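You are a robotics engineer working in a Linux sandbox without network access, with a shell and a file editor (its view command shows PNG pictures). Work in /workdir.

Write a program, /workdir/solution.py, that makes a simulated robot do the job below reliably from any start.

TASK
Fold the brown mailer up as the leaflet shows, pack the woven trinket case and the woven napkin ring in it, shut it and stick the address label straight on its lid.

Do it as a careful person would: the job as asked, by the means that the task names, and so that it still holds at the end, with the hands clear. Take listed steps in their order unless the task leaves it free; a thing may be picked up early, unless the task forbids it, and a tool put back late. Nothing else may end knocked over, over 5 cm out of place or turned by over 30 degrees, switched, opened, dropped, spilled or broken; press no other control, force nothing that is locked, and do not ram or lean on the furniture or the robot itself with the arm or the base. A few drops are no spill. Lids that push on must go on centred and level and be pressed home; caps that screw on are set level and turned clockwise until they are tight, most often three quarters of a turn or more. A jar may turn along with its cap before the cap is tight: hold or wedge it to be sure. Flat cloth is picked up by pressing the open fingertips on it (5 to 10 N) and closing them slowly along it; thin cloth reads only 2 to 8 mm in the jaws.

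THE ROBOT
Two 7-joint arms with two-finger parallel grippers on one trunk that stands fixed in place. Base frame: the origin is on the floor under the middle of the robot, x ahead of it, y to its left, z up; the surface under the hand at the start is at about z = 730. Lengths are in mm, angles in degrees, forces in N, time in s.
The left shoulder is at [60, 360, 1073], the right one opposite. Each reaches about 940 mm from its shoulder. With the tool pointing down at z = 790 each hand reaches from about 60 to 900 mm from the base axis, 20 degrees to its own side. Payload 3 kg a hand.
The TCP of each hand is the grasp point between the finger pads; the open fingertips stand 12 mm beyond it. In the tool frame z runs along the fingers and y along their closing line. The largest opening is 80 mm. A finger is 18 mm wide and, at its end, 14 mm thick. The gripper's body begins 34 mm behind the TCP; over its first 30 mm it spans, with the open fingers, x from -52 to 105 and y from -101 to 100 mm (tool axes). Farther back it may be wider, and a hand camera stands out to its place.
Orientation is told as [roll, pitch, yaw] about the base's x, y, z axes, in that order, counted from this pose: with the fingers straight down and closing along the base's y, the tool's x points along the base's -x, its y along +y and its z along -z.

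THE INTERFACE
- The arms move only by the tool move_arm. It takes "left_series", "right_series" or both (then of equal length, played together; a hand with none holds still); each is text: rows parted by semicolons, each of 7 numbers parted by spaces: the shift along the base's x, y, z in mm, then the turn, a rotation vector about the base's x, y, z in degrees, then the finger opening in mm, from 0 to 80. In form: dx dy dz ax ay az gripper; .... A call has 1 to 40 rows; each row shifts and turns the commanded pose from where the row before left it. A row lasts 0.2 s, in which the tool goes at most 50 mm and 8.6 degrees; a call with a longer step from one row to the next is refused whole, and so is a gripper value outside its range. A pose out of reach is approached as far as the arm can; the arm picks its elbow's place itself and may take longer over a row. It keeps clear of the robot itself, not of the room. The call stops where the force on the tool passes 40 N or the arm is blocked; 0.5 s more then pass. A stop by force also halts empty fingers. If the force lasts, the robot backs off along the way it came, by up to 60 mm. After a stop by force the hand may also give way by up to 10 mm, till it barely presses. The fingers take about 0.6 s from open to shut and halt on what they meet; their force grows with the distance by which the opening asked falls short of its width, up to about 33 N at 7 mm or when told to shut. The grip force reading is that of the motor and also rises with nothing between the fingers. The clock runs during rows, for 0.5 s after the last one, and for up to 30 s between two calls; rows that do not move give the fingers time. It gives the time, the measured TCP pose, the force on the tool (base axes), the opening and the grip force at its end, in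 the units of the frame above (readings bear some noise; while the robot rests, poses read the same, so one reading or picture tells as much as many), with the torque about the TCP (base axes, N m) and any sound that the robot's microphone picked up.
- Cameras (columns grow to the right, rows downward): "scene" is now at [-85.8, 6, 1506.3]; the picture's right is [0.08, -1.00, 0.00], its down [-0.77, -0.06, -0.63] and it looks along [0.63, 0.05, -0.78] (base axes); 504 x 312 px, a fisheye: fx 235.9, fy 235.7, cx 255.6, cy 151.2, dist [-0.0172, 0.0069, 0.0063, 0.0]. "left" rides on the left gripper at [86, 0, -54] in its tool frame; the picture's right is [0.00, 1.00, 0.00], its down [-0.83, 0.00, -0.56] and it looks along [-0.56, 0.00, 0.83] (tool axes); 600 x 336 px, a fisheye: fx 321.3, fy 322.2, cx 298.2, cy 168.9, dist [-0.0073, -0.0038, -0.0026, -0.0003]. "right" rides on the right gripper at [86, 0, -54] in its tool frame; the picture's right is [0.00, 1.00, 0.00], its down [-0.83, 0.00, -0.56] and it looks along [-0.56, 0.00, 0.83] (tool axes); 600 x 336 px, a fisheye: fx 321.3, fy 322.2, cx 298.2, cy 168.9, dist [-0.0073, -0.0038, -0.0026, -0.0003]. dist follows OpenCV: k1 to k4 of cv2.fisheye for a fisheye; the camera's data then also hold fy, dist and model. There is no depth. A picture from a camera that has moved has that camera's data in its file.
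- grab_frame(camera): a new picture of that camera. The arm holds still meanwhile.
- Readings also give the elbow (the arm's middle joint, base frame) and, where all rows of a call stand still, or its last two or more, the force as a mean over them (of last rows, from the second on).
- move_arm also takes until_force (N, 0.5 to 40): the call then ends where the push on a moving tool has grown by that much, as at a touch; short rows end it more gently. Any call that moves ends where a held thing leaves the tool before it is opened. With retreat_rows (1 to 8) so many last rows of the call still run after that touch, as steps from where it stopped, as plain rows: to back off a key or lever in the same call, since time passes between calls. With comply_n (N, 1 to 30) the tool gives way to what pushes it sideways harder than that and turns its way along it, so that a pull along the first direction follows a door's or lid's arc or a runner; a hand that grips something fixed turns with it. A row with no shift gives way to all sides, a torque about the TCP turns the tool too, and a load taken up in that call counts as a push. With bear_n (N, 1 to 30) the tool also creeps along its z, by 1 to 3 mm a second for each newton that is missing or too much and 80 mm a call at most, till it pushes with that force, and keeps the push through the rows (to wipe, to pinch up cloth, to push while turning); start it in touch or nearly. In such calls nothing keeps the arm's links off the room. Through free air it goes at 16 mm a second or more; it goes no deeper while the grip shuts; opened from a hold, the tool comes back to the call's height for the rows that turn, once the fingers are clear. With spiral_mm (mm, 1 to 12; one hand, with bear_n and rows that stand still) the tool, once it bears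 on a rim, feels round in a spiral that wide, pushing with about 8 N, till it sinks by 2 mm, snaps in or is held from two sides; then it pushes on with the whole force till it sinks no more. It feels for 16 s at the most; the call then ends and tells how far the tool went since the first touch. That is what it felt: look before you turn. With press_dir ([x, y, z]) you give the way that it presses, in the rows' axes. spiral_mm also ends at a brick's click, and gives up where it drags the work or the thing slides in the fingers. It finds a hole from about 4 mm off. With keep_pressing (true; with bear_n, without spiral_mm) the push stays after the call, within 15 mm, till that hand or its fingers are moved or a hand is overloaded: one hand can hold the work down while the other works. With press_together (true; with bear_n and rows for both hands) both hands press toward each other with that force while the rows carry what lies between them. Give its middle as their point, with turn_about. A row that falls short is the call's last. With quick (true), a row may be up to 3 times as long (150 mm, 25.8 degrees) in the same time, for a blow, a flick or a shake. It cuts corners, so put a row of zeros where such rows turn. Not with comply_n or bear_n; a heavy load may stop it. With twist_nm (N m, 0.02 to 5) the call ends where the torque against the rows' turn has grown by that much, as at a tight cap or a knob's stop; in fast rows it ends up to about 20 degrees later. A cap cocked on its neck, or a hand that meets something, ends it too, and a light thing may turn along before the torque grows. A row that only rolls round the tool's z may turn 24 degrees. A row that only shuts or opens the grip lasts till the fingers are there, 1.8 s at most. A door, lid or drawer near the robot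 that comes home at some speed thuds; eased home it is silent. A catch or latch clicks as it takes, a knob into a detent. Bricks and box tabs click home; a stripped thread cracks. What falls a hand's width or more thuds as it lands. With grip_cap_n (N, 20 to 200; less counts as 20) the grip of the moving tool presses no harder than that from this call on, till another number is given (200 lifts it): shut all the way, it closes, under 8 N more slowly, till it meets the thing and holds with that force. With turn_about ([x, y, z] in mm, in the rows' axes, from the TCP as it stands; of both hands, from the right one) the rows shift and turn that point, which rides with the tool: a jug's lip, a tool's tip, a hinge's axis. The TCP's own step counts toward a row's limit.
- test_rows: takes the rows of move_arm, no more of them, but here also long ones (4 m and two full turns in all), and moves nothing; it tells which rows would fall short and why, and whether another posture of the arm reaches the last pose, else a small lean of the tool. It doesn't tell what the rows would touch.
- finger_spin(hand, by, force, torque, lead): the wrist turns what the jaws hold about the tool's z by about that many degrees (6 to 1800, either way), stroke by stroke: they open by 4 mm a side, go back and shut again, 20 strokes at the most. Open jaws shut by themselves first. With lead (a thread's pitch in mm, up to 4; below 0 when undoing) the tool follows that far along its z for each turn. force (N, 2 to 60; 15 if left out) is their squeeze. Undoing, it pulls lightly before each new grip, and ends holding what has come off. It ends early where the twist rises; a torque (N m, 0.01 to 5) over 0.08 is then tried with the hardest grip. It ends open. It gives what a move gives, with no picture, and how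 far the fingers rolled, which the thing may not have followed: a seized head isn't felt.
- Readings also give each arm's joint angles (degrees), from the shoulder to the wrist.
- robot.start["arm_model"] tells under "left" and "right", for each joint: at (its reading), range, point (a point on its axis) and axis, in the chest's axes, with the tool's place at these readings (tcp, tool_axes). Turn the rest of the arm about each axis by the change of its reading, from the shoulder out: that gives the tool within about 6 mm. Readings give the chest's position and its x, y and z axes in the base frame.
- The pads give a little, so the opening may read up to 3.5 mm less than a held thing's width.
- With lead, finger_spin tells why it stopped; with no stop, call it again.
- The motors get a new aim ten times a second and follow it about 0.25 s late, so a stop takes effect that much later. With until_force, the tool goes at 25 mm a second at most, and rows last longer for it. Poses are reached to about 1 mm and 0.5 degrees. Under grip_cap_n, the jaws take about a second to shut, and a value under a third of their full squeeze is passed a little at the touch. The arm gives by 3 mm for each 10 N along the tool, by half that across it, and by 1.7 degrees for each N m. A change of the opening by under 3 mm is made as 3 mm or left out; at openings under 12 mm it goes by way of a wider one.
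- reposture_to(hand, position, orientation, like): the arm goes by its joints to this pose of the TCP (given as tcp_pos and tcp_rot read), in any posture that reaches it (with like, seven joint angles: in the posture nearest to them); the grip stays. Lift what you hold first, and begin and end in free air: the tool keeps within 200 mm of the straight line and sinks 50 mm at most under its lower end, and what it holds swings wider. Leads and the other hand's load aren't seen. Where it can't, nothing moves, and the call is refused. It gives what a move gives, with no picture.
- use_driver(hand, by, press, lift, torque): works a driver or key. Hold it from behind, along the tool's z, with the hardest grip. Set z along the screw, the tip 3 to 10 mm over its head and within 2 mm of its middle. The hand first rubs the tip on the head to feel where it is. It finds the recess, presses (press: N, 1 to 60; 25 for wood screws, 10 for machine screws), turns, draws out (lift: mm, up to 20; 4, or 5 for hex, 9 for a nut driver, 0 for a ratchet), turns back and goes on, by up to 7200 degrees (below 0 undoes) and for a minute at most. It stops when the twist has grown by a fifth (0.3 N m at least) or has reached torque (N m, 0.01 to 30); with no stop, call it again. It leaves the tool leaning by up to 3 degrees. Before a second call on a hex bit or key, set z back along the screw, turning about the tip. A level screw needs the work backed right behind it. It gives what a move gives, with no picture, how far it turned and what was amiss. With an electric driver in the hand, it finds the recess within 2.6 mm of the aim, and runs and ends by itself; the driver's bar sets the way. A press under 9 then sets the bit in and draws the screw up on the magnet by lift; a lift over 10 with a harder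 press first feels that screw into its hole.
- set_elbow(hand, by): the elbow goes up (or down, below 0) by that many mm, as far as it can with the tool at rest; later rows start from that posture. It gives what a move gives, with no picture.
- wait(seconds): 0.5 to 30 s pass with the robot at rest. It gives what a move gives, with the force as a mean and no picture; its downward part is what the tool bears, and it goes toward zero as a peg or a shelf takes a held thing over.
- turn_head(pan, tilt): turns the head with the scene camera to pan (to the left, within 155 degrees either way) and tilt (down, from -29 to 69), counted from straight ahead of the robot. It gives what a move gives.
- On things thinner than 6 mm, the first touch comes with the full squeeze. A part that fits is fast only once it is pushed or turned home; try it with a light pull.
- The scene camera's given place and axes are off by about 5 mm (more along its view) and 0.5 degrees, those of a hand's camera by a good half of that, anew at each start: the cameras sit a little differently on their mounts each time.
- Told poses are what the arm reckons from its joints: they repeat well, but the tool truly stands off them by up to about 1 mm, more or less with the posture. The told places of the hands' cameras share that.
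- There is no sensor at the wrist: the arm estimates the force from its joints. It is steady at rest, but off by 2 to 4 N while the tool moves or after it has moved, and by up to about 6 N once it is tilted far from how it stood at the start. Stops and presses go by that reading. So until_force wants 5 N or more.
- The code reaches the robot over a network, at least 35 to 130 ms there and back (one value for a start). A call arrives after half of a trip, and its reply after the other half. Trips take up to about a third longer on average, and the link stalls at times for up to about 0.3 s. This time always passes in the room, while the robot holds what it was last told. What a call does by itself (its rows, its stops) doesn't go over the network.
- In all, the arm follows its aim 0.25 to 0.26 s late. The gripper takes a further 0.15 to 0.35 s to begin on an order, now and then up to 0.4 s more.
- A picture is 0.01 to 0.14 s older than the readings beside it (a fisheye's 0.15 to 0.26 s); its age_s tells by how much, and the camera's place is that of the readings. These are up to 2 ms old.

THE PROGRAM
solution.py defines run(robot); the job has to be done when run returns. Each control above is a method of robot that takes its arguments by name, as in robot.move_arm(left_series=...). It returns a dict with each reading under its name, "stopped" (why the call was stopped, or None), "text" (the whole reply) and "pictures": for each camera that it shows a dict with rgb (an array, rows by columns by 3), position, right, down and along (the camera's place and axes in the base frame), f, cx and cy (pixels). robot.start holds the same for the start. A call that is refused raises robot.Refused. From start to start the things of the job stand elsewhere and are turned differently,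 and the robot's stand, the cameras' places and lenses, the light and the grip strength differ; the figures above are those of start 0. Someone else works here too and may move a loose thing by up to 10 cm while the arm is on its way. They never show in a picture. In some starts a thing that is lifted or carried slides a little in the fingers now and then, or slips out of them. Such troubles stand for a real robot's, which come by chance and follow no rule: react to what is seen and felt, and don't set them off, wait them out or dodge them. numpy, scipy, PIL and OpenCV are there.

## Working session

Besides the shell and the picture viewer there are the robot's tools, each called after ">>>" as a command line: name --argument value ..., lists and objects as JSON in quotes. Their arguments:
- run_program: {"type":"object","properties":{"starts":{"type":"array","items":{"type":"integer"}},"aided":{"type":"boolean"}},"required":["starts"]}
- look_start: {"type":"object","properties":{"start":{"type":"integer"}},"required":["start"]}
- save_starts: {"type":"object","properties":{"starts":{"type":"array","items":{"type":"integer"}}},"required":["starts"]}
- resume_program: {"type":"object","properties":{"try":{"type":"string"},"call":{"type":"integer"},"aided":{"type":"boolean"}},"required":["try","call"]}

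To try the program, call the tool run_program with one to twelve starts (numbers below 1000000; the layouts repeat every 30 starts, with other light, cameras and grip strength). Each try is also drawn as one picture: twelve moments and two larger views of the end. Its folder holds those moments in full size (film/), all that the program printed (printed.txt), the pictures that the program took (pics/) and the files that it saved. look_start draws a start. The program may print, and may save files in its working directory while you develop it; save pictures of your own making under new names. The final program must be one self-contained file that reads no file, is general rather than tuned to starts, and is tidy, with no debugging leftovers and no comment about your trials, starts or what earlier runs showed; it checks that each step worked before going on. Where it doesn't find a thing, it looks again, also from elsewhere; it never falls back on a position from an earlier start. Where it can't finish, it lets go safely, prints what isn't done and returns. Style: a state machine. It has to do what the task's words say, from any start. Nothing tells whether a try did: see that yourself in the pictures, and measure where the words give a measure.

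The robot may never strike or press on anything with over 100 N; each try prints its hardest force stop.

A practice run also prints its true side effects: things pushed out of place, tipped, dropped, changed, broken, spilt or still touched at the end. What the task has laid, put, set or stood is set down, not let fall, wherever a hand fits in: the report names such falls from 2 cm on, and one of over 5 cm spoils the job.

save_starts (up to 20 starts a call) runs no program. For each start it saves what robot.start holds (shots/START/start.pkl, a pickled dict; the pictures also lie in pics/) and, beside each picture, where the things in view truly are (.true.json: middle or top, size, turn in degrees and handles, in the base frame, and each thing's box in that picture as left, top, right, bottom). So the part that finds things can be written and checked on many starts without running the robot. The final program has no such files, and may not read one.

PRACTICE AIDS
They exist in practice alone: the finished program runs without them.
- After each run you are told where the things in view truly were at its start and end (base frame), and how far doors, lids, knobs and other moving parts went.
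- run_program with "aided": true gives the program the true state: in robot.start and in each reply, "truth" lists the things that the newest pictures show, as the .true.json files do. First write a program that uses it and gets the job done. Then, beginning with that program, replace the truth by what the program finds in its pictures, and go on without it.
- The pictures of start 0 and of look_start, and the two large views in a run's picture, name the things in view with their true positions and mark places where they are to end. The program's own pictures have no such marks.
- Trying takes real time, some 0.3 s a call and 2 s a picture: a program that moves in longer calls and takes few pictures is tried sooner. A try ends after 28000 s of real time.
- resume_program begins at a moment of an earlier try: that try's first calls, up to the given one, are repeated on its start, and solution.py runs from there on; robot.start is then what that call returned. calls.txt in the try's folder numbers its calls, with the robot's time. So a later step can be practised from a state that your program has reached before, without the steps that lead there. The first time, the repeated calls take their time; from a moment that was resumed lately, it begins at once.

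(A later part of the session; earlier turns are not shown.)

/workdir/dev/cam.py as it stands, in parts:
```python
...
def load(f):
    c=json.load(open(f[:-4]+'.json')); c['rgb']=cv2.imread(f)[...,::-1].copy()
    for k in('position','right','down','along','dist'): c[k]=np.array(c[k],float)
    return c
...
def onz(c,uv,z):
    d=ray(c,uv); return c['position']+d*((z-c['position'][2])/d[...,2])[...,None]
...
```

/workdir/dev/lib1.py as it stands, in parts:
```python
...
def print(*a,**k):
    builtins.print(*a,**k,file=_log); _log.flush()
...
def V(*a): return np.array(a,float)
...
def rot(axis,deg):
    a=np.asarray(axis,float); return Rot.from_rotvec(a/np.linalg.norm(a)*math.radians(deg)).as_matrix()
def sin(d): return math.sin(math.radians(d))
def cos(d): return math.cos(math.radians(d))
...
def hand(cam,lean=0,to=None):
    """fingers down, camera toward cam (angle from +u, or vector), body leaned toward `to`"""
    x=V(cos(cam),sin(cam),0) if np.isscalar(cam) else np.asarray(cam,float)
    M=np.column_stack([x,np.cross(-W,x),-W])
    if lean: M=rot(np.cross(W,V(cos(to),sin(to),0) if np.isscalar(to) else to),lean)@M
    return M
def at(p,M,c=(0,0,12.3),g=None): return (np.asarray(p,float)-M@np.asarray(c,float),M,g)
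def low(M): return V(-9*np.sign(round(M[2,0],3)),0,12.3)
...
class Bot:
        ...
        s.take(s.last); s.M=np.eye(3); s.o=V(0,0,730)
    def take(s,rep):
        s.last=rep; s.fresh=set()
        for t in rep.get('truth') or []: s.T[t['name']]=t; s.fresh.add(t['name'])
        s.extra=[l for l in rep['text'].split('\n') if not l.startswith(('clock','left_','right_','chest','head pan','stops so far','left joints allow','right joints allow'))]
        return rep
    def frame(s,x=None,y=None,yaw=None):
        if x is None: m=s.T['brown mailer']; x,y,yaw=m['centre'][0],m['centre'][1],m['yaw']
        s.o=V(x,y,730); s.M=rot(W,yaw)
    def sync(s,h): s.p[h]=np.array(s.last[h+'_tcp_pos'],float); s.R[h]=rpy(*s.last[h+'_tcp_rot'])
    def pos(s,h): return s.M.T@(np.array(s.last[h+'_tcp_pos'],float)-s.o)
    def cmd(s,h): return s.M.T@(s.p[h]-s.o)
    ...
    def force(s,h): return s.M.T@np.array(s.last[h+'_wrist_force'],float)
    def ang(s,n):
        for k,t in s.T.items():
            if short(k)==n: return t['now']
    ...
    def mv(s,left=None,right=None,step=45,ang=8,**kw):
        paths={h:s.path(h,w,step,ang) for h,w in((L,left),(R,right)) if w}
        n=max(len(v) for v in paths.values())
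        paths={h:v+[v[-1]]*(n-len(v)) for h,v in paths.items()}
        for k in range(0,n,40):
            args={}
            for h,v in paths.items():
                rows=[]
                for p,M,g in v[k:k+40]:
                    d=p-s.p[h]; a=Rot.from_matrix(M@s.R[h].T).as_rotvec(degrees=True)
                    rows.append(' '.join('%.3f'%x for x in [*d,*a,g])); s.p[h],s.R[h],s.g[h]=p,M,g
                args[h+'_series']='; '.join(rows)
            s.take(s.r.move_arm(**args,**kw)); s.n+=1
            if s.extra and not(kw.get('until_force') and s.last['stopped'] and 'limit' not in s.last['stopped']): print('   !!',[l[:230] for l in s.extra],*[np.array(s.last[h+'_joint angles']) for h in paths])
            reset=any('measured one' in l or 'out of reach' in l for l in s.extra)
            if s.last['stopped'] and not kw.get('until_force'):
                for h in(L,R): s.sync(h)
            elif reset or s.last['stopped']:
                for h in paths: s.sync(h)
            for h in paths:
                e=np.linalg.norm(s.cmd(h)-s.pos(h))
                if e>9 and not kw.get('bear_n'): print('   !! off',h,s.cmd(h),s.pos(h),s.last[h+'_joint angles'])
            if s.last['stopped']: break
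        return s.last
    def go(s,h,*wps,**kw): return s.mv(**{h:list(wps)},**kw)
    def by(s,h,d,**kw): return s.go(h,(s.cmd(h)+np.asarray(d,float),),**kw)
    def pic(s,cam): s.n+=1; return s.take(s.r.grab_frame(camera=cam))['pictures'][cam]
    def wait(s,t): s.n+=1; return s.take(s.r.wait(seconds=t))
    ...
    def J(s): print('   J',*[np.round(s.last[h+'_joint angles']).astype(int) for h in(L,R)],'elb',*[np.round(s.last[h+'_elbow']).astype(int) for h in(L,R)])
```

View /workdir/pics/a.png

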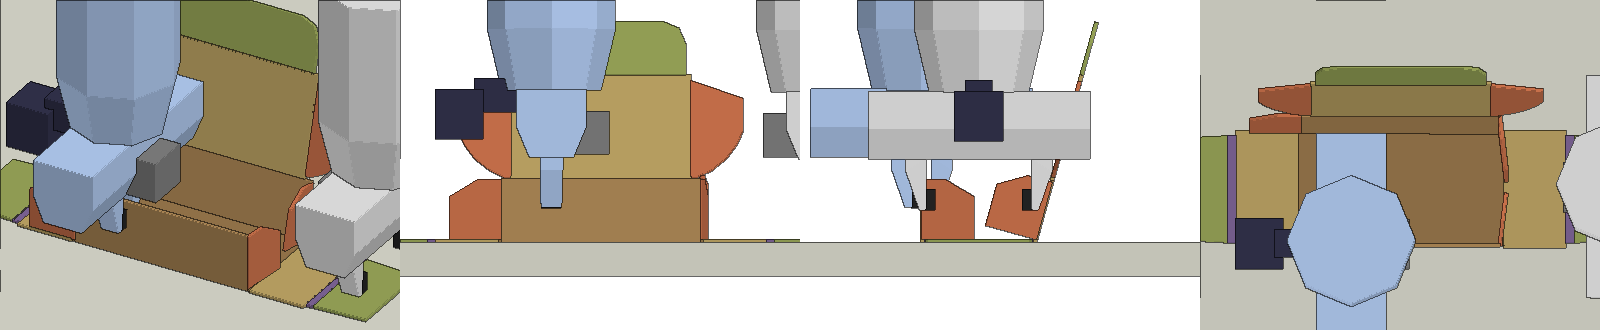

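```bash
cd /workdir/dev; python3 -c "
from cam import *
c=load('/workdir/shots/1/pics/000_scene.png'); print(onz(c,[[116,187],[250,183],[391,175]],730))"
python3 - <<'EOF'
s=open('/workdir/dev/lib1.py').read()
s=s.replace("""            if s.last['stopped'] and not kw.get('until_force'):
                for h in(L,R): s.sync(h)
""","""            if kw.get('bear_n') and not s.last['stopped']:
                for h in paths: s.sync(h)
            elif s.last['stopped'] and not kw.get('until_force'):
                for h in(L,R): s.sync(h)
""")
s=s.replace("""    def pic(s,cam)""","""    def bear(s,h,n,rows=6,**kw):
        s.go(h,*[(None,)]*rows,bear_n=n,keep_pressing=True,**kw)
    def pic(s,cam)""")
open('/workdir/dev/lib1.py','w').write(s)
EOF
cat > e19.py <<'EOF'
def run(robot):
    b=Bot(robot); b.frame(); x=b.o[0]
    if x>600: return drag(b)
    if x<500: return wing(b)
    H=hand(-90); P=hand(-90); f=(9,0,12.3)
    def pt(d,z): return at((10,d,z),P,f)
    b.mv([at((-20,-15,100),H,g=60),at((-20,-15,7),H)],[at((30,270,120),P,g=30),pt(264,40)]); b.J(); b.pic(R); b.pic(L)
    b.go(R,pt(264,3.5)); b.go(R,pt(264,-4),step=0.5,until_force=5); z0=b.pos(R)[2]-12.3; print('z0',z0); b.S('touched')
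    b.go(R,pt(264,z0+3))
    b.bear(L,15); b.S('bear'); print(b.last['text'][:900])
    def tip(): return sum(l*sin(a) for l,a in zip([57,99.7,49.8],np.cumsum([b.ang(n) for n in('back','lid','tuck')])))
    def S(t): print('%s r%s F%s L%s tip %.1f'%(t,b.pos(R)+V(-10,-9,-12.3-z0),b.force(R),b.force(L),tip()),[b.ang(n) for n in('back','lid','tuck')],b.T['brown mailer']['centre'])
    b.go(R,pt(263,z0+0.3),step=0.6); S('low')
    b.go(R,pt(252,z0+0.3),step=0.7,until_force=5); S('touch'); e=b.pos(R)[1]-9
    b.wait(1); S('wait')
    if b.force(L)[2]<8: b.bear(L,15); S('rebear')
    def arc(h,pre): return pt(51.5+math.sqrt(206.5**2-h*h)+e-258-pre,z0+0.3+h)
    b.go(R,arc(0,2),step=1); S('pre')
    for h in(4,8,14,22,35,50):
        b.go(R,arc(h,2),step=2+h/8); S('up%d'%h)
    for th in(20,30,45,60):
        b.go(R,at((10,51.5+198*cos(th+6),198*sin(th+6)-14),P,f),step=10); S('th%d'%th)
    b.by(R,(0,70,-30)); b.S('rel'); b.pic('scene')
def wing(b):
    H=hand(0); P=hand(180); face=(-9,0,12.3)
    def pt(u,z): return at((-u,170,z),P,face)
    b.mv([at((-150,170,120),P,g=0),pt(134,40)],[at((60,155,130),H,g=50),at((60,155,7),H)]); b.J(); b.pic(L); b.pic(R)
    b.go(L,pt(134,3.5)); b.go(L,pt(134,-4),step=0.5,until_force=5); z0=b.pos(L)[2]-12.3; b.go(L,pt(134,z0+3))
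    b.bear(R,20); b.S('bear')
    for k in range(3):
        b.go(L,pt(133,z0+3),pt(133,z0+0.3),step=0.8)
        b.go(L,pt(126,z0+0.3),step=1); b.S('pre',th=.3)
        for h in(4,8,12): b.go(L,pt(126-h*h/94,z0+0.3+h),step=2); b.S('up%d'%h,th=.3)
        if (b.ang('Lwing') or 0)>9: break
        b.go(L,pt(135,z0+13))
    def arc(th,r=38): return pt(82+47*cos(th)-2,47*sin(th)-5) if th<=90 else pt(82+r*cos(th)+1.4*sin(th),1.4+r*sin(th)-1.4*cos(th))
    b.go(L,*[arc(t) for t in range(20,91,5)]); b.S('90')
    b.by(R,(0,0,30)); b.go(R,at((150,40,60),H),at((150,20,7),H)); b.bear(R,15)
    cur=90
    for top in(120,135,150,165,175):
        b.go(L,*[arc(t) for t in range(cur,top+1,5)]); b.wait(4); b.S('to%d'%top); 
        cur=top//10*5; b.go(L,*[arc(t) for t in range(top,cur-20,-10)]); b.S('  back'); cur-=15
    b.pic('scene')
def drag(b):
    H=hand(90); print(b.M.T@V(1,0,0))
    b.mv([at((40,0,120),H,g=80),at((0,0,7),H)],[at((-250,200,200),H,g=0)]); b.J(); b.pic(L)
    b.bear(L,8); b.S('bear')
    b.go(L,(b.cmd(L)+V(0,60,0),),step=8,bear_n=8); b.S('drag60')
    b.go(L,(b.cmd(L)+V(0,0,0),rot(W,20)@H),ang=4,bear_n=8); b.S('rot20')
    b.go(L,(b.cmd(L)+V(0,0,0),H),ang=8,bear_n=8); b.S('rot0')
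    b.go(L,(b.cmd(L)+V(0,160,0),),step=20,bear_n=8); b.S('drag160'); 
    b.by(L,(0,0,20)); b.pic('scene'); b.frame(); b.S('free')
    b.go(L,at((30,40,20),hand(90,25,-90),low(hand(90,25,-90))),at((30,40,6),hand(90,25,-90),low(hand(90,25,-90)))); b.bear(L,20,press_dir=[0,0,-1]); b.S('bear')
    b.go(R,at((-55,235,80),H),at((-55,235,8),H)); b.J(); b.pic(R)
    for z in(-5,-15,-30,-50):
        b.go(R,at((-55,235+z*0.2,z),H),step=3); b.S('down%d'%z,th=.5)
    b.pic('scene'); b.by(R,(0,0,90)); b.S('rel',th=.5)
EOF
cat lib1.py e19.py > ../solution.py
```

```text
[[ 317.58267503  557.35938117  730.        ]
 [ 329.62676098   -1.92659104  730.        ]
 [ 322.97204833 -599.27787312  730.        ]]
```

>>> run_program --starts '[6,9,1]' --aided true

```text
start 6: the program ran to its end; ended at 31 s after 23 calls; force stops 0; side effects: order box is still touched; picture: runs/022_start6/film.png
truly, at the start (base frame, mm): brown mailer middle [512.0, 32.0, 731.0], turned -102.0 degrees; woven trinket case middle [609.0, 308.0, 741.0], turned -114.0 degrees; brown mailer inside top [516.0, 31.0, 733.0], turned -102.0 degrees; woven napkin ring middle [449.0, 258.0, 740.0], turned 131.0 degrees; address label middle [588.0, -306.0, 805.0], turned -97.0 degrees; brown mailer right back ear middle [565.0, -95.0, 731.0], turned to 0.0 degrees (shut 90.0, open 0.0); brown mailer right wall top middle [480.0, -119.0, 731.0], turned to -0.0 degrees (shut 90.0, open 0.0); brown mailer right outer wall middle [486.0, -88.0, 731.0], turned to -0.0 degrees (shut 90.0, open 0.0); brown mailer right inner wall middle [473.0, -149.0, 731.0], turned to -0.0 degrees (shut 90.0, open 0.0); brown mailer right lid wing middle [646.0, -102.0, 731.0], turned to 0.0 degrees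 (shut 90.0, open 0.0); brown mailer right front ear middle [411.0, -62.0, 731.0], turned to -0.0 degrees (shut 90.0, open 0.0); brown mailer back wall middle [590.0, 15.0, 731.0], turned to -0.0 degrees (shut 90.0, open 0.0); label feeder middle [631.0, -312.0, 767.0], turned -97.0 degrees; brown mailer lid middle [667.0, -1.0, 731.0], turned to -0.0 degrees (shut 90.0, open 0.0); brown mailer left inner wall middle [550.0, 213.0, 731.0], turned to -0.0 degrees (shut 90.0, open 0.0); brown mailer front wall middle [434.0, 48.0, 731.0], turned to 0.0 degrees (shut 90.0, open 0.0)
truly, at the end (base frame, mm): brown mailer middle [512.0, 31.0, 731.0], turned -102.0 degrees; woven trinket case middle [609.0, 308.0, 741.0], turned -114.0 degrees; brown mailer inside top [516.0, 30.0, 733.0], turned -102.0 degrees; woven napkin ring middle [449.0, 258.0, 740.0], turned 131.0 degrees; address label middle [588.0, -306.0, 805.0], turned -97.0 degrees; brown mailer front wall middle [434.0, 48.0, 732.0], turned to 0.0 degrees (shut 90.0, open 0.0); brown mailer back wall middle [590.0, 15.0, 731.0], turned to -0.0 degrees (shut 90.0, open 0.0); brown mailer left outer wall middle [538.0, 151.0, 731.0], turned to 0.0 degrees (shut 90.0, open 0.0); brown mailer left front ear middle [459.0, 158.0, 732.0], turned to 0.0 degrees (shut 90.0, open 0.0); brown mailer left back ear middle [612.0, 125.0, 731.0], turned to 0.0 degrees (shut 90.0, open 0.0); brown mailer left wall top middle [544.0, 182.0, 732.0], turned to -0.0 degrees (shut 90.0, open 0.0); brown mailer right outer wall middle [486.0, -88.0, 732.0], turned to 0.0 degrees (shut 90.0, open 0.0); brown mailer right front ear middle [412.0, -62.0, 732.0], turned to 0.0 degrees (shut 90.0, open 0.0); brown mailer tuck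 flap middle [740.0, -18.0, 732.0], turned to 0.1 degrees (shut 90.0, open 0.0); brown mailer lid middle [667.0, -2.0, 732.0], turned to 0.1 degrees (shut 90.0, open 0.0); brown mailer right back ear middle [565.0, -95.0, 732.0], turned to 0.0 degrees (shut 90.0, open 0.0)
truly, parts that move: brown mailer right back ear turns from 90 (shut) to 0 (open) degrees: 0 at the start, 0 to 0 on the way, 0 at the end; brown mailer right wall top turns from 90 (shut) to 0 (open) degrees: -0 at the start, -0 to -0 on the way, -0 at the end; brown mailer right outer wall turns from 90 (shut) to 0 (open) degrees: -0 at the start, -0 to -0 on the way, 0 at the end; brown mailer right inner wall turns from 90 (shut) to 0 (open) degrees: -0 at the start, -0 to -0 on the way, -0 at the end; brown mailer right lid wing turns from 90 (shut) to 0 (open) degrees: 0 at the start, 0 to 0 on the way, -0 at the end; brown mailer right front ear turns from 90 (shut) to 0 (open) degrees: -0 at the start, -0 to -0 on the way, 0 at the end; brown mailer back wall turns from 90 (shut) to 0 (open) degrees: -0 at the start, -0 to 2.1 on the way, -0 at the end; brown mailer lid turns from 90 (shut) to 0 (open) degrees: -0 at the start, -0 to 2.4 on the way, 0.1 at the end

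start 9: the program ran to its end; ended at 106 s after 45 calls; force stops 1, the hardest at 40 N; side effects: order box right side is still touched; order box right roll is still touched; order box right inner is still touched; picture: runs/022_start9/film.png
truly, at the start (base frame, mm): brown mailer middle [486.0, 32.0, 731.0], turned -66.0 degrees; woven trinket case middle [586.0, 332.0, 741.0], turned 96.0 degrees; brown mailer inside top [490.0, 34.0, 733.0], turned -66.0 degrees; woven napkin ring middle [486.0, 348.0, 740.0], turned 73.0 degrees; address label middle [523.0, -302.0, 805.0], turned -75.0 degrees; label feeder middle [565.0, -291.0, 767.0], turned -75.0 degrees; brown mailer right inner wall middle [562.0, -136.0, 731.0], turned to -0.0 degrees (shut 90.0, open 0.0); brown mailer left lid wing middle [589.0, 191.0, 731.0], turned to 0.0 degrees (shut 90.0, open 0.0); brown mailer right wall top middle [549.0, -108.0, 731.0], turned to -0.0 degrees (shut 90.0, open 0.0); brown mailer left back ear middle [511.0, 167.0, 731.0], turned to 0.0 degrees (shut 90.0, open 0.0); brown mailer right outer wall middle [536.0, -79.0, 731.0], turned to -0.0 degrees (shut 90.0, open 0.0); brown mailer right back ear middle [604.0, -38.0, 731.0], turned to 0.0 degrees (shut 90.0, open 0.0); brown mailer left inner wall middle [410.0, 201.0, 731.0], turned to -0.0 degrees (shut 90.0, open 0.0); brown mailer left wall top middle [423.0, 173.0, 731.0], turned to -0.0 degrees (shut 90.0, open 0.0); brown mailer right front ear middle [461.0, -102.0, 731.0], turned to -0.0 degrees (shut 90.0, open 0.0); brown mailer left outer wall middle [436.0, 143.0, 731.0], turned to -0.0 degrees (shut 90.0, open 0.0)
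truly, at the end (base frame, mm): brown mailer middle [488.0, 32.0, 732.0], turned -66.0 degrees; woven trinket case middle [586.0, 332.0, 741.0], turned 96.0 degrees; brown mailer inside top [491.0, 34.0, 733.0], turned -66.0 degrees; woven napkin ring middle [486.0, 348.0, 740.0], turned 73.0 degrees; address label middle [523.0, -302.0, 805.0], turned -75.0 degrees; brown mailer right wall top middle [551.0, -108.0, 731.0], turned to 0.1 degrees (shut 90.0, open 0.0); brown mailer right outer wall middle [538.0, -79.0, 731.0], turned to -0.0 degrees (shut 90.0, open 0.0); brown mailer right inner wall middle [564.0, -137.0, 732.0], turned to 1.0 degrees (shut 90.0, open 0.0); brown mailer left lid wing middle [591.0, 191.0, 732.0], turned to 0.9 degrees (shut 90.0, open 0.0); brown mailer right back ear middle [606.0, -38.0, 732.0], turned to 0.2 degrees (shut 90.0, open 0.0); brown mailer left back ear middle [514.0, 167.0, 732.0], turned to 0.0 degrees (shut 90.0, open 0.0); brown mailer right front ear middle [462.0, -103.0, 732.0], turned to 0.0 degrees (shut 90.0, open 0.0); brown mailer lid middle [632.0, 97.0, 732.0], turned to 0.0 degrees (shut 90.0, open 0.0); brown mailer tuck flap middle [701.0, 128.0, 732.0], turned to 0.1 degrees (shut 90.0, open 0.0); brown mailer back wall middle [561.0, 65.0, 731.0], turned to 0.0 degrees (shut 90.0, open 0.0); brown mailer right lid wing middle [675.0, 3.0, 732.0], turned to 0.3 degrees (shut 90.0, open 0.0)
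truly, parts that move: brown mailer right inner wall turns from 90 (shut) to 0 (open) degrees: -0 at the start, -0 to 1.1 on the way, 1 at the end; brown mailer left lid wing turns from 90 (shut) to 0 (open) degrees: 0 at the start, 0 to 4.7 on the way, 0.9 at the end; brown mailer right wall top turns from 90 (shut) to 0 (open) degrees: -0 at the start, -0.1 to 0.1 on the way, 0.1 at the end; brown mailer left back ear turns from 90 (shut) to 0 (open) degrees: 0 at the start, 0 to 0 on the way, 0 at the end; brown mailer right outer wall turns from 90 (shut) to 0 (open) degrees: -0 at the start, -0.1 to -0 on the way, -0 at the end; brown mailer right back ear turns from 90 (shut) to 0 (open) degrees: 0 at the start, 0 to 0.2 on the way, 0.2 at the end; brown mailer left inner wall turns from 90 (shut) to 0 (open) degrees: -0 at the start, -0 to -0 on the way, -0 at the end; brown mailer left wall top turns from 90 (shut) to 0 (open) degrees: -0 at the start, -0 to -0 on the way, -0 at the end

start 1: the program crashed; ended at 12 s after 9 calls; force stops 1, the hardest at 40 N; side effects: none; picture: runs/022_start1/film.png
truly, at the start (base frame, mm): brown mailer middle [610.0, 26.0, 731.0], turned 87.0 degrees; woven trinket case middle [454.0, 262.0, 741.0], turned -156.0 degrees; brown mailer inside top [606.0, 26.0, 733.0], turned 87.0 degrees; woven napkin ring middle [611.0, 315.0, 740.0], turned -141.0 degrees; address label middle [531.0, -378.0, 805.0], turned -63.0 degrees; brown mailer right inner wall middle [620.0, 211.0, 731.0], turned to -0.0 degrees (shut 90.0, open 0.0); brown mailer right wall top middle [618.0, 180.0, 731.0], turned to -0.0 degrees (shut 90.0, open 0.0); brown mailer right outer wall middle [616.0, 148.0,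 731.0], turned to -0.0 degrees (shut 90.0, open 0.0); brown mailer right back ear middle [537.0, 143.0, 731.0], turned to 0.0 degrees (shut 90.0, open 0.0); brown mailer right front ear middle [694.0, 134.0, 731.0], turned to -0.0 degrees (shut 90.0, open 0.0); brown mailer right lid wing middle [456.0, 137.0, 731.0], turned to 0.0 degrees (shut 90.0, open 0.0); brown mailer left inner wall middle [599.0, -158.0, 731.0], turned to -0.0 degrees (shut 90.0, open 0.0); brown mailer left back ear middle [525.0, -82.0, 731.0], turned to 0.0 degrees (shut 90.0, open 0.0); brown mailer left wall top middle [601.0, -128.0, 731.0], turned to -0.0 degrees (shut 90.0, open 0.0); brown mailer left outer wall middle [603.0, -96.0, 731.0], turned to -0.0 degrees (shut 90.0, open 0.0); brown mailer back wall middle [529.0, 30.0, 731.0], turned to -0.0 degrees (shut 90.0, open 0.0)
truly, at the end (base frame, mm): brown mailer middle [570.0, 25.0, 732.0], turned 87.0 degrees; woven trinket case middle [454.0, 262.0, 741.0], turned -156.0 degrees; brown mailer inside top [566.0, 25.0, 733.0], turned 87.0 degrees; woven napkin ring middle [611.0, 315.0, 740.0], turned -141.0 degrees; address label middle [531.0, -378.0, 805.0], turned -63.0 degrees; brown mailer back wall middle [490.0, 30.0, 732.0], turned to 0.0 degrees (shut 90.0, open 0.0); brown mailer front wall middle [649.0, 20.0, 732.0], turned to 0.5 degrees (shut 90.0, open 0.0); brown mailer right back ear middle [498.0, 142.0, 732.0], turned to 0.1 degrees (shut 90.0, open 0.0); brown mailer right outer wall middle [577.0, 147.0, 732.0], turned to 0.1 degrees (shut 90.0, open 0.0); brown mailer lid middle [412.0, 34.0, 732.0], turned to -0.0 degrees (shut 90.0, open 0.0); brown mailer left back ear middle [485.0, -83.0, 732.0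], turned to 0.3 degrees (shut 90.0, open 0.0); brown mailer left outer wall middle [563.0, -97.0, 732.0], turned to 0.0 degrees (shut 90.0, open 0.0); brown mailer right wall top middle [579.0, 178.0, 732.0], turned to 0.0 degrees (shut 90.0, open 0.0); brown mailer right front ear middle [655.0, 132.0, 732.0], turned to 0.0 degrees (shut 90.0, open 0.0); brown mailer right lid wing middle [417.0, 137.0, 732.0], turned to 0.1 degrees (shut 90.0, open 0.0); brown mailer left wall top middle [561.0, -129.0, 732.0], turned to 0.0 degrees (shut 90.0, open 0.0)
truly, parts that move: brown mailer right inner wall turns from 90 (shut) to 0 (open) degrees: -0 at the start, -0 to -0 on the way, -0 at the end; brown mailer right wall top turns from 90 (shut) to 0 (open) degrees: -0 at the start, -0 to -0 on the way, 0 at the end; brown mailer right outer wall turns from 90 (shut) to 0 (open) degrees: -0 at the start, -0 to 0.1 on the way, 0.1 at the end; brown mailer right back ear turns from 90 (shut) to 0 (open) degrees: 0 at the start, 0 to 0.1 on the way, 0.1 at the end; brown mailer right front ear turns from 90 (shut) to 0 (open) degrees: -0 at the start, -0 to -0 on the way, 0 at the end; brown mailer right lid wing turns from 90 (shut) to 0 (open) degrees: 0 at the start, 0 to 0.1 on the way, 0.1 at the end; brown mailer left inner wall turns from 90 (shut) to 0 (open) degrees: -0 at the start, -0 to -0 on the way, -0 at the end; brown mailer left back ear turns from 90 (shut) to 0 (open) degrees: 0 at the start, 0 to 0.3 on the way, 0.3 at the end
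Traceback (most recent call last):
  File "solution.py", line 97, in run
    if x>600: return drag(b)
                     ~~~~^^^
  File "solution.py", line 146, in drag
    b.by(L,(0,0,20)); b.pic('scene'); b.frame(); b.S('free')
                                                 ~~~^^^^^^^^
  File "solution.py", line 93, in S
    print('%d t%.0f'%(s.n,s.last['clock']),tag,*['%s%s F%s'%(h[0],s.pos(h),np.round(s.force(h)).astype(int)) for h in hs],'|',*([*[int(x) for x in m['centre']],int(m['yaw']),m['tilt'],'' if 'brown mailer' in s.fresh else '(old)'] if m else []),' '.join('%s=%.0f'%(short(n),t['now']) if abs(t['now'])>8 else '%s=%.1f'%(short(n),t['now']) for n,t in sorted(s.T.items()) if 'now' in t and n in s.fresh and abs(t['now'])>th))
                          ~~~~~~^^^^^^^^^
KeyError: 'clock'
```

```bash
cd /workdir/dev; ./L 220 3
```

```text
14:14:03
== 022_start1
[ 0.1 -1.   0. ]
   J [ 24  45   7 103 -10  32  35] [ 19 -19   5 160   3  38  24] elb [ 313  235 1237] [  34 -361 1399]
3 t5 bear l[-0.8  0.3 15.2] F[1 4 7] r[-250.   200.5  212.5] F[ 1 -1  2] | 610 26 731 87 0  
4 t7 drag60 l[-0.5 57.4 15.3] F[ 2 -4 12] r[-250.   200.4  212.4] F[1 0 0] | 579 26 731 87 0  
5 t9 rot20 l[-0.5 59.6 15.2] F[0 0 7] r[-250.   200.4  212.4] F[0 0 1] | 577 27 731 89 0  
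6 t10 rot0 l[ 0.4 59.3 15.3] F[0 1 9] r[-249.9  200.5  212.5] F[1 0 1] | 576 25 731 87 0  
   !! ['stopped in row 3 (left hand): the force on the tool passed its limit at 40 N (the readings are from after the stop); the commanded pose is now the measured one'] [ 27.   38.6   6.8 117.7 -10.3  24.3  38.7]
7 t11 drag160 l[ 0.5 73.8 15.4] F[0 1 1] r[-250.   200.4  212.4] F[1 0 2] | 570 25 731 87 0  
                                                 ~~~^^^^^^^^
  File "solution.py", line 93, in S
    print('%d t%.0f'%(s.n,s.last['clock']),tag,*['%s%s F%s'%(h[0],s.pos(h),np.round(s.force(h)).astype(int)) for h in hs],'|',*([*[int(x) for x in m['centre']],int(m['yaw']),m['tilt'],'' if 'brown mailer' in s.fresh else '(old)'] if m else []),' '.join('%s=%.0f'%(short(n),t['now']) if abs(t['now'])>8 else '%s=%.1f'%(short(n),t['now']) for n,t in sorted(s.T.items()) if 'now' in t and n in s.fresh and abs(t['now'])>th))
                          ~~~~~~^^^^^^^^^
KeyError: 'clock'
== 022_start6
   J [ 23  34  10 126 -17  21  35] [24 69  1 51 -1 60 37] elb [ 281  253 1288] [ 356 -227 1108]
z0 0.4999999999999538
5 t7 touched l[-19.7 -15.1  19.2] F[ 1 -3  0] r[  9.2 272.9  12.8] F[ 1 -1  0] | 512 32 731 -102 0  
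7 t10 bear l[-19.5 -14.8  15.3] F[-1 -7 15] r[ 10.9 272.4  16.3] F[ 0 -1 -1] | 512 31 731 -102 0  
clock: 9.8
left_tcp_pos: [501.6, 54.1, 745.3]
left_tcp_rot: [0.0, -0.1, -12.1]
left_wrist_force: [-7.0, 2.5, 14.7]
left_mean force: [-6.45, 2.46, 13.25]
left_still pressing with: 15
left_torque: [0.01, -0.15, 0.06]
left_finger_gap: 59.9
left_grasp_force: 0.0
left_joint angles: [22.7, 34.9, 9.9, 126.2, -17.0, 20.0, 34.8]
left_elbow: [282.8, 251.0, 1286.2]
right_tcp_pos: [776.2, -35.3, 746.3]
right_tcp_rot: [0.1, 0.2, -11.9]
right_wrist_force: [-0.9, 0.5, -1.3]
right_mean force: [-0.88, 0.47, -1.33]
right_torque: [-0.19, -0.1, -0.15]
right_finger_gap: 29.7
right_grasp_force: 0.0
right_joint angles: [23.8, 74.5, 1.2, 46.1, -1.1, 59.5, 36.6]
right_elbow: [358.0, -227.1, 1078.1]
left joints allow a turn about the tool's z of: [270.0, -140.0]
chest position: [-0.1, -0.1, 1072.9]
chest axes: [[1.0, 0.0, 0.0003], [0.0, 1.0, 0.0], [-0.0003, 0.0, 1.0]]
head pan, tilt: [10.1, 42.3]
low r[  1.  262.9   1.1] F[ 0.  -0.7 -0.7] L[-0.9 -7.  14.7] tip 0.0 [0.0, -0.0, -0.0] [512.0, 31.0, 731.0]
touch r[  1.3 259.    1.1] F[ 0.2  0.8 -1.1] L[-0.8 -7.  14.7] tip 0.3 [0.0, 0.1, -0.0] [512.0, 31.0, 731.0]
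wait r[  1.4 259.    0.9] F[ 0.1  1.1 -1. ] L[-0.7 -6.9 14.7] tip 0.0 [0.0, -0.0, -0.0] [512.0, 31.0, 731.0]
pre r[  0.8 259.    0.6] F[ 1.4  4.2 -0.1] L[-0.6 -6.9 14.4] tip 0.0 [0.0, -0.0, -0.0] [512.0, 31.0, 731.0]
up4 r[  0.7 258.9   3.8] F[ 1.7  3.1 -1.6] L[-0.7 -7.1 14.8] tip 3.1 [0.5, 0.5, -0.0] [512.0, 31.0, 731.0]
up8 r[  0.9 258.8   7.9] F[ 0.1  5.7 -2. ] L[-1.  -7.5 15.3] tip 7.6 [1.1, 1.4, -0.0] [512.0, 31.0, 731.0]
up14 r[  1.  258.2  14.6] F[ 0.4  5.7 -1.7] L[-0.9 -7.4 15.1] tip 13.8 [2.1, 2.4, -0.0] [512.0, 31.0, 731.0]
up22 r[ -0.1 255.5  22.4] F[-0.  -0.9 -1.4] L[-0.8 -6.9 14.5] tip 0.3 [-0.0, 0.1, 0.1] [512.0, 31.0, 731.0]
up35 r[  0.7 253.5  34.9] F[ 1.1 -0.9 -2. ] L[-0.7 -6.9 14.4] tip 0.3 [-0.0, 0.1, 0.1] [512.0, 31.0, 731.0]
up50 r[  0.3 250.8  49.7] F[ 1.5 -0.9 -1. ] L[-0.5 -6.6 13.9] tip 0.3 [-0.0, 0.1, 0.1] [512.0, 31.0, 731.0]
th20 r[ -0.5 228.9  71.5] F[-0.7  0.9 -0.7] L[-0.3 -6.2 13.6] tip 0.3 [-0.0, 0.1, 0.1] [512.0, 31.0, 731.0]
th30 r[ -0.  211.5 101.2] F[ 0.5 -1.  -0.9] L[-0.5 -6.1 13.5] tip 0.3 [-0.0, 0.1, 0.1] [512.0, 31.0, 731.0]
th45 r[  0.8 175.9 137.9] F[-0.5 -0.9 -2.6] L[-0.7 -6.2 14. ] tip 0.3 [-0.0, 0.1, 0.1] [512.0, 31.0, 731.0]
th60 r[  0.8 132.3 165. ] F[ 0.2  0.4 -2.1] L[-0.6 -6.2 13.9] tip 0.3 [-0.0, 0.1, 0.1] [512.0, 31.0, 731.0]
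22 t31 rel l[-19.4 -14.5  15.3] F[ 0 -7 16] r[ 10.4 211.2 148.8] F[ 2 -1 -1] | 512 31 731 -102 0  
== 022_start9
   J [  7  29   6 128  -8  23 -46] [ 20  58  18  82 -22  44 -68] elb [ 282  325 1310] [ 342 -233 1177]
7 t11 bear l[-143.6  169.4   14.7] F[-2  0  0] r[ 59.2 155.1  15. ] F[ 2 -6 19] | 487 33 732 -66 0  
9 t15 pre l[-139.3  170.5   11.9] F[-12   0   3] r[ 59.8 156.2  14.8] F[ 2 -4 18] | 487 32 732 -66 0  
10 t16 up4 l[-139.1  170.3   14.6] F[-9  2 -1] r[ 60.2 156.4  14.8] F[ 3 -4 20] | 488 32 732 -66 0  Lwing=3.0
11 t18 up8 l[-133.8  169.8   19.2] F[-1  0  0] r[ 60.2 156.4  14.8] F[ 3 -4 20] | 488 32 732 -66 0  Lwing=0.9
12 t19 up12 l[-133.3  169.7   22.9] F[-1  0 -1] r[ 60.2 156.4  14.7] F[ 3 -4 20] | 488 32 732 -66 0  Lwing=0.9
15 t26 pre l[-139.3  170.5   11.2] F[-11  -1   6] r[ 60.2 156.6  14.8] F[ 3 -4 20] | 488 32 732 -66 0  Lwing=0.6
16 t27 up4 l[-139.1  170.3   13.6] F[-9  1  1] r[ 60.3 156.5  14.8] F[ 3 -4 20] | 488 32 732 -66 0  Lwing=3.3
17 t28 up8 l[-138.6  170.5   16.6] F[-10   0   0] r[ 60.5 156.4  14.9] F[ 4 -4 20] | 488 32 732 -66 0  Lwing=4.7
18 t29 up12 l[-133.8  170.3   22. ] F[ 0 -1  0] r[ 60.5 156.4  14.9] F[ 3 -4 20] | 488 32 732 -66 0  Lwing=0.9
21 t36 pre l[-139.   171.    11.2] F[-11   0   5] r[ 60.5 156.5  14.9] F[ 4 -4 20] | 488 32 732 -66 0  Lwing=0.4
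22 t37 up4 l[-138.9  170.9   13. ] F[-10   2   0] r[ 60.5 156.5  14.9] F[ 3 -4 20] | 488 32 732 -66 0  Lwing=2.4
23 t38 up8 l[-138.7  170.6   16.7] F[-8  1  0] r[ 60.5 156.6  14.9] F[ 4 -4 20] | 488 32 732 -66 0  Lwing=4.5
24 t40 up12 l[-133.5  170.9   21.6] F[ 0  1 -1] r[ 60.5 156.6  14.9] F[ 3 -4 20] | 488 32 732 -66 0  Lwing=1.0
26 t44 90 l[-89.2 170.4  52.4] F[ 2 -2  0] r[ 60.5 156.6  14.9] F[ 3 -3 20] | 488 32 732 -66 0  
   !! off right [ 59.2 155.1  45. ] [ 59.6 154.4  34.2] [19.1, 55.6, 18.6, 82.7, -21.6, 45.1, -68.2]
   !! ['stopped in row 6 (right hand): the force on the tool passed its limit at 40 N (the readings are from after the stop); the commanded pose is now the measured one'] [  8.4  39.4  17.  118.7 -25.2  25.3 -69.1]
31 t56 to120 l[-73.4 170.   47.7] F[2 0 0] r[150.2  21.4  15. ] F[ 2 -3 14] | 488 32 732 -66 0  
32 t58   back l[-119.   169.6   44. ] F[1 1 0] r[150.2  21.4  15. ] F[ 2 -3 14] | 488 32 732 -66 0  
34 t67 to135 l[-65.8 170.1  42.1] F[0 1 0] r[150.1  21.5  15. ] F[ 2 -3 14] | 488 32 732 -66 0  
35 t69   back l[-116.8  169.9   46.1] F[ 2  0 -1] r[150.1  21.5  15. ] F[ 2 -3 15] | 488 32 732 -66 0  
37 t79 to150 l[-59.3 169.9  34.5] F[1 1 0] r[150.2  21.6  15. ] F[ 2 -3 14] | 488 32 732 -66 0  
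38 t81   back l[-113.   170.2   48.7] F[0 1 0] r[150.1  21.7  15. ] F[ 2 -3 15] | 488 32 732 -66 0  
40 t91 to165 l[-55.5 170.4  25.2] F[1 1 0] r[150.2  21.8  15. ] F[ 2 -2 14] | 488 32 732 -66 0  
41 t94   back l[-109.4  170.7   50.1] F[ 0 -1 -1] r[150.2  21.8  15. ] F[ 2 -1 15] | 488 32 732 -66 0  
43 t104 to175 l[-54.3 171.1  18.7] F[-1  1  2] r[150.1  21.9  15. ] F[ 2  0 15] | 488 32 732 -66 0  
44 t106   back l[-102.4  170.6   52.9] F[ 1  0 -3] r[150.1  21.9  15. ] F[ 2  0 15] | 488 32 732 -66 0  
```

```bash
cd /workdir/dev; python3 - <<'EOF'
s=open('/workdir/dev/lib1.py').read()
s=s.replace("s.last=rep; s.fresh=set()\n","s.last={**s.last,**rep}; s.fresh=set()\n")
s=s.replace("def take(s,rep):\n        s.last={**s.last,**rep}","def take(s,rep):\n        s.last={**s.last,**rep}")
s=s.replace("""    def pic(s,cam)""","""    def off(s,h,d=(0,0,25)):
        s.by(h,d); s.sync(h)
    def pic(s,cam)""")
s=s.replace("if e>9 and not kw.get('bear_n')","if e>13 and not kw.get('bear_n')")
open('/workdir/dev/lib1.py','w').write(s)
EOF
cat > e20.py <<'EOF'
def run(robot):
    b=Bot(robot); b.frame(); x=b.o[0]; c=b.o+b.M@V(0,50,0)-V(0,0,730); b.frame(0,0,0)
    def B(): m=b.T['brown mailer']; return V(*m['centre'][:2],m['yaw'])
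    if x>600:
        for nm,H in(('vert',hand(90)),('lean',hand(-90,25,90))):
            p=B(); b.go(L,at((p[0],p[1],60),H,low(H),g=80),at((p[0],p[1],8),H,low(H))); b.pic(L); b.bear(L,6,press_dir=[0,0,-1])
            for n,v,d,mode in[(6,12,-1,0),(6,25,1,0),(12,12,-1,0),(12,25,1,0),(12,40,-1,0),(10,25,1,1),(10,25,-1j,0),(10,25,1j,0)]:
                D=V(np.real(d),np.imag(d),0); b.bear(L,n,3,press_dir=[0,0,-1]); p0=B(); q=b.pos(L)
                b.go(L,(b.cmd(L)+D*40,),step=v/5,**({} if mode else dict(bear_n=n,press_dir=[0,0,-1])))
                print(nm,n,v,d,mode,'hand',b.pos(L)-q,'blank',B()-p0,b.force(L),b.last['clock'])
            b.off(L)
        return
    H={L:hand(90),R:hand(-90)}
    for k,(n,st,r) in enumerate([(8,4,110),(8,7,110),(14,4,110)]):
        p=B(); c=V(p[0],p[1],0)+rot(W,p[2])@V(0,30,0)
        a0=20 if k!=1 else -20
        def P(h,a,z): return c+rot(W,a)@V(0,r if h==L else -r,0)+W*z
        def M(h,a): return rot(W,a)@hand(90 if h==L else -90,15,90 if h==L else -90)
        def w(h,a,z): return at(P(h,a,z),M(h,a),low(M(h,a)),g=30)
        b.mv([w(L,a0,60),w(L,a0,8)],[w(R,a0,60),w(R,a0,8)]); b.pic(L)
        b.mv([(None,)]*6,[(None,)]*6,bear_n=n,press_dir=[0,0,-1]); b.S('bear'); p0=B()
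        z={h:b.cmd(h)[2]-w(h,0,0)[0][2] for h in(L,R)}
        b.mv(*[[w(h,a,z[h]) for a in np.linspace(a0,-a0,int(77/st))[1:]] for h in(L,R)],bear_n=n,press_dir=[0,0,-1]); b.S('turn'); print('   ',n,st,B()-p0)
        b.mv(*[[(b.cmd(h)+V(-40 if k!=1 else 40,0,0),)] for h in(L,R)],step=st,bear_n=n,press_dir=[0,0,-1]); b.S('shift'); print('   ',n,st,B()-p0)
        b.mv(*[[(b.cmd(h)+W*30,)] for h in(L,R)]); b.sync(L); b.sync(R)
EOF
cat lib1.py e20.py > ../solution.py
```

```text
(no output)
```

>>> run_program --starts '[1,6]' --aided true

```text
start 1: the program ran to its end; ended at 70 s after 40 calls; force stops 6, the hardest at 40 N; side effects: none; picture: runs/023_start1/film.png
truly, at the start (base frame, mm): brown mailer middle [610.0, 26.0, 731.0], turned 87.0 degrees; woven trinket case middle [454.0, 262.0, 741.0], turned -156.0 degrees; brown mailer inside top [606.0, 26.0, 733.0], turned 87.0 degrees; woven napkin ring middle [611.0, 315.0, 740.0], turned -141.0 degrees; address label middle [531.0, -378.0, 805.0], turned -63.0 degrees; brown mailer right inner wall middle [620.0, 211.0, 731.0], turned to -0.0 degrees (shut 90.0, open 0.0); brown mailer right wall top middle [618.0, 180.0, 731.0], turned to -0.0 degrees (shut 90.0, open 0.0); brown mailer right outer wall middle [616.0, 148.0, 731.0], turned to -0.0 degrees (shut 90.0, open 0.0); brown mailer right back ear middle [537.0, 143.0, 731.0], turned to 0.0 degrees (shut 90.0, open 0.0); brown mailer right front ear middle [694.0, 134.0, 731.0], turned to -0.0 degrees (shut 90.0, open 0.0); brown mailer right lid wing middle [456.0, 137.0, 731.0], turned to 0.0 degrees (shut 90.0, open 0.0); brown mailer left inner wall middle [599.0, -158.0, 731.0], turned to -0.0 degrees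 (shut 90.0, open 0.0); brown mailer left back ear middle [525.0, -82.0, 731.0], turned to 0.0 degrees (shut 90.0, open 0.0); brown mailer left wall top middle [601.0, -128.0, 731.0], turned to -0.0 degrees (shut 90.0, open 0.0); brown mailer left outer wall middle [603.0, -96.0, 731.0], turned to -0.0 degrees (shut 90.0, open 0.0); brown mailer back wall middle [529.0, 30.0, 731.0], turned to -0.0 degrees (shut 90.0, open 0.0)
truly, at the end (base frame, mm): brown mailer middle [544.0, 59.0, 732.0], turned 89.0 degrees; woven trinket case middle [454.0, 262.0, 741.0], turned -156.0 degrees; brown mailer inside top [540.0, 59.0, 733.0], turned 89.0 degrees; woven napkin ring middle [611.0, 315.0, 740.0], turned -141.0 degrees; address label middle [531.0, -378.0, 805.0], turned -63.0 degrees; brown mailer back wall middle [464.0, 61.0, 731.0], turned to 0.0 degrees (shut 90.0, open 0.0); brown mailer front wall middle [624.0, 57.0, 732.0], turned to 0.1 degrees (shut 90.0, open 0.0); brown mailer right outer wall middle [548.0, 181.0, 732.0], turned to 0.0 degrees (shut 90.0, open 0.0); brown mailer right back ear middle [469.0, 174.0, 732.0], turned to 0.2 degrees (shut 90.0, open 0.0); brown mailer left outer wall middle [541.0, -63.0, 732.0], turned to 0.0 degrees (shut 90.0, open 0.0); brown mailer left back ear middle [463.0, -51.0, 732.0], turned to 0.3 degrees (shut 90.0, open 0.0); brown mailer lid middle [386.0, 63.0, 732.0], turned to 0.0 degrees (shut 90.0, open 0.0); brown mailer left front ear middle [620.0, -55.0, 732.0], turned to 0.0 degrees (shut 90.0, open 0.0); brown mailer left wall top middle [540.0, -94.0, 732.0], turned to 0.0 degrees (shut 90.0, open 0.0); brown mailer right lid wing middle [388.0, 166.0, 732.0], turned to 0.2 degrees (shut 90.0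, open 0.0); brown mailer left lid wing middle [383.0, -39.0, 732.0], turned to 0.3 degrees (shut 90.0, open 0.0)
truly, parts that move: brown mailer right inner wall turns from 90 (shut) to 0 (open) degrees: -0 at the start, -0 to -0 on the way, -0 at the end; brown mailer right wall top turns from 90 (shut) to 0 (open) degrees: -0 at the start, -0 to -0 on the way, 0 at the end; brown mailer right outer wall turns from 90 (shut) to 0 (open) degrees: -0 at the start, -0 to 0.1 on the way, 0 at the end; brown mailer right back ear turns from 90 (shut) to 0 (open) degrees: 0 at the start, 0 to 0.2 on the way, 0.2 at the end; brown mailer right front ear turns from 90 (shut) to 0 (open) degrees: -0 at the start, -0 to -0 on the way, 0 at the end; brown mailer right lid wing turns from 90 (shut) to 0 (open) degrees: 0 at the start, 0 to 0.2 on the way, 0.2 at the end; brown mailer left inner wall turns from 90 (shut) to 0 (open) degrees: -0 at the start, -0 to -0 on the way, -0 at the end; brown mailer left back ear turns from 90 (shut) to 0 (open) degrees: 0 at the start, 0 to 0.4 on the way, 0.3 at the end

start 6: the program ran to its end; ended at 30 s after 18 calls; force stops 4, the hardest at 40 N; side effects: none; picture: runs/023_start6/film.png
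truly, at the start (base frame, mm): brown mailer middle [512.0, 32.0, 731.0], turned -102.0 degrees; woven trinket case middle [609.0, 308.0, 741.0], turned -114.0 degrees; brown mailer inside top [516.0, 31.0, 733.0], turned -102.0 degrees; woven napkin ring middle [449.0, 258.0, 740.0], turned 131.0 degrees; address label middle [588.0, -306.0, 805.0], turned -97.0 degrees; brown mailer right back ear middle [565.0, -95.0, 731.0], turned to 0.0 degrees (shut 90.0, open 0.0); brown mailer right wall top middle [480.0, -119.0, 731.0], turned to -0.0 degrees (shut 90.0, open 0.0); brown mailer right outer wall middle [486.0, -88.0, 731.0], turned to -0.0 degrees (shut 90.0, open 0.0); brown mailer right inner wall middle [473.0, -149.0, 731.0], turned to -0.0 degrees (shut 90.0, open 0.0); brown mailer right lid wing middle [646.0, -102.0, 731.0], turned to 0.0 degrees (shut 90.0, open 0.0); brown mailer right front ear middle [411.0, -62.0, 731.0], turned to -0.0 degrees (shut 90.0, open 0.0); brown mailer back wall middle [590.0, 15.0, 731.0], turned to -0.0 degrees (shut 90.0, open 0.0); label feeder middle [631.0, -312.0, 767.0], turned -97.0 degrees; brown mailer lid middle [667.0, -1.0, 731.0], turned to -0.0 degrees (shut 90.0, open 0.0); brown mailer left inner wall middle [550.0, 213.0, 731.0], turned to -0.0 degrees (shut 90.0, open 0.0); brown mailer front wall middle [434.0, 48.0, 731.0], turned to 0.0 degrees (shut 90.0, open 0.0)
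truly, at the end (base frame, mm): brown mailer middle [469.0, 38.0, 732.0], turned -123.0 degrees; brown mailer inside top [472.0, 36.0, 733.0], turned -123.0 degrees; woven napkin ring middle [449.0, 258.0, 740.0], turned 131.0 degrees; address label middle [588.0, -306.0, 805.0], turned -97.0 degrees; brown mailer right back ear middle [472.0, -99.0, 732.0], turned to 0.0 degrees (shut 90.0, open 0.0); brown mailer left front ear middle [465.0, 175.0, 732.0], turned to 0.1 degrees (shut 90.0, open 0.0); brown mailer right lid wing middle [545.0, -135.0, 732.0], turned to 0.5 degrees (shut 90.0, open 0.0); brown mailer left outer wall middle [536.0, 140.0, 732.0], turned to -0.0 degrees (shut 90.0, open 0.0); brown mailer front wall middle [402.0, 82.0, 732.0], turned to 0.0 degrees (shut 90.0, open 0.0); brown mailer back wall middle [536.0, -6.0, 732.0], turned to 0.0 degrees (shut 90.0, open 0.0); brown mailer left wall top middle [554.0, 167.0, 732.0], turned to 0.1 degrees (shut 90.0, open 0.0); brown mailer lid middle [601.0, -49.0, 732.0], turned to 0.0 degrees (shut 90.0, open 0.0); brown mailer right outer wall middle [401.0, -63.0, 732.0], turned to 0.0 degrees (shut 90.0, open 0.0); brown mailer left inner wall middle [571.0, 193.0, 732.0], turned to 0.0 degrees (shut 90.0, open 0.0); brown mailer right wall top middle [384.0, -90.0, 732.0], turned to 0.1 degrees (shut 90.0, open 0.0); brown mailer left back ear middle [596.0, 89.0, 732.0], turned to 0.1 degrees (shut 90.0, open 0.0)
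truly, parts that move: brown mailer right back ear turns from 90 (shut) to 0 (open) degrees: 0 at the start, 0 to 0.1 on the way, 0 at the end; brown mailer right wall top turns from 90 (shut) to 0 (open) degrees: -0 at the start, -0 to 0.1 on the way, 0.1 at the end; brown mailer right outer wall turns from 90 (shut) to 0 (open) degrees: -0 at the start, -0 to 0.1 on the way, 0 at the end; brown mailer right inner wall turns from 90 (shut) to 0 (open) degrees: -0 at the start, -0 to -0 on the way, -0 at the end; brown mailer right lid wing turns from 90 (shut) to 0 (open) degrees: 0 at the start, 0 to 0.5 on the way, 0.5 at the end; brown mailer right front ear turns from 90 (shut) to 0 (open) degrees: -0 at the start, -0 to -0 on the way, -0 at the end; brown mailer back wall turns from 90 (shut) to 0 (open) degrees: -0 at the start, -0 to -0 on the way, 0 at the end; brown mailer lid turns from 90 (shut) to 0 (open) degrees: -0 at the start, -0 to 0.1 on the way, 0 at the end
```

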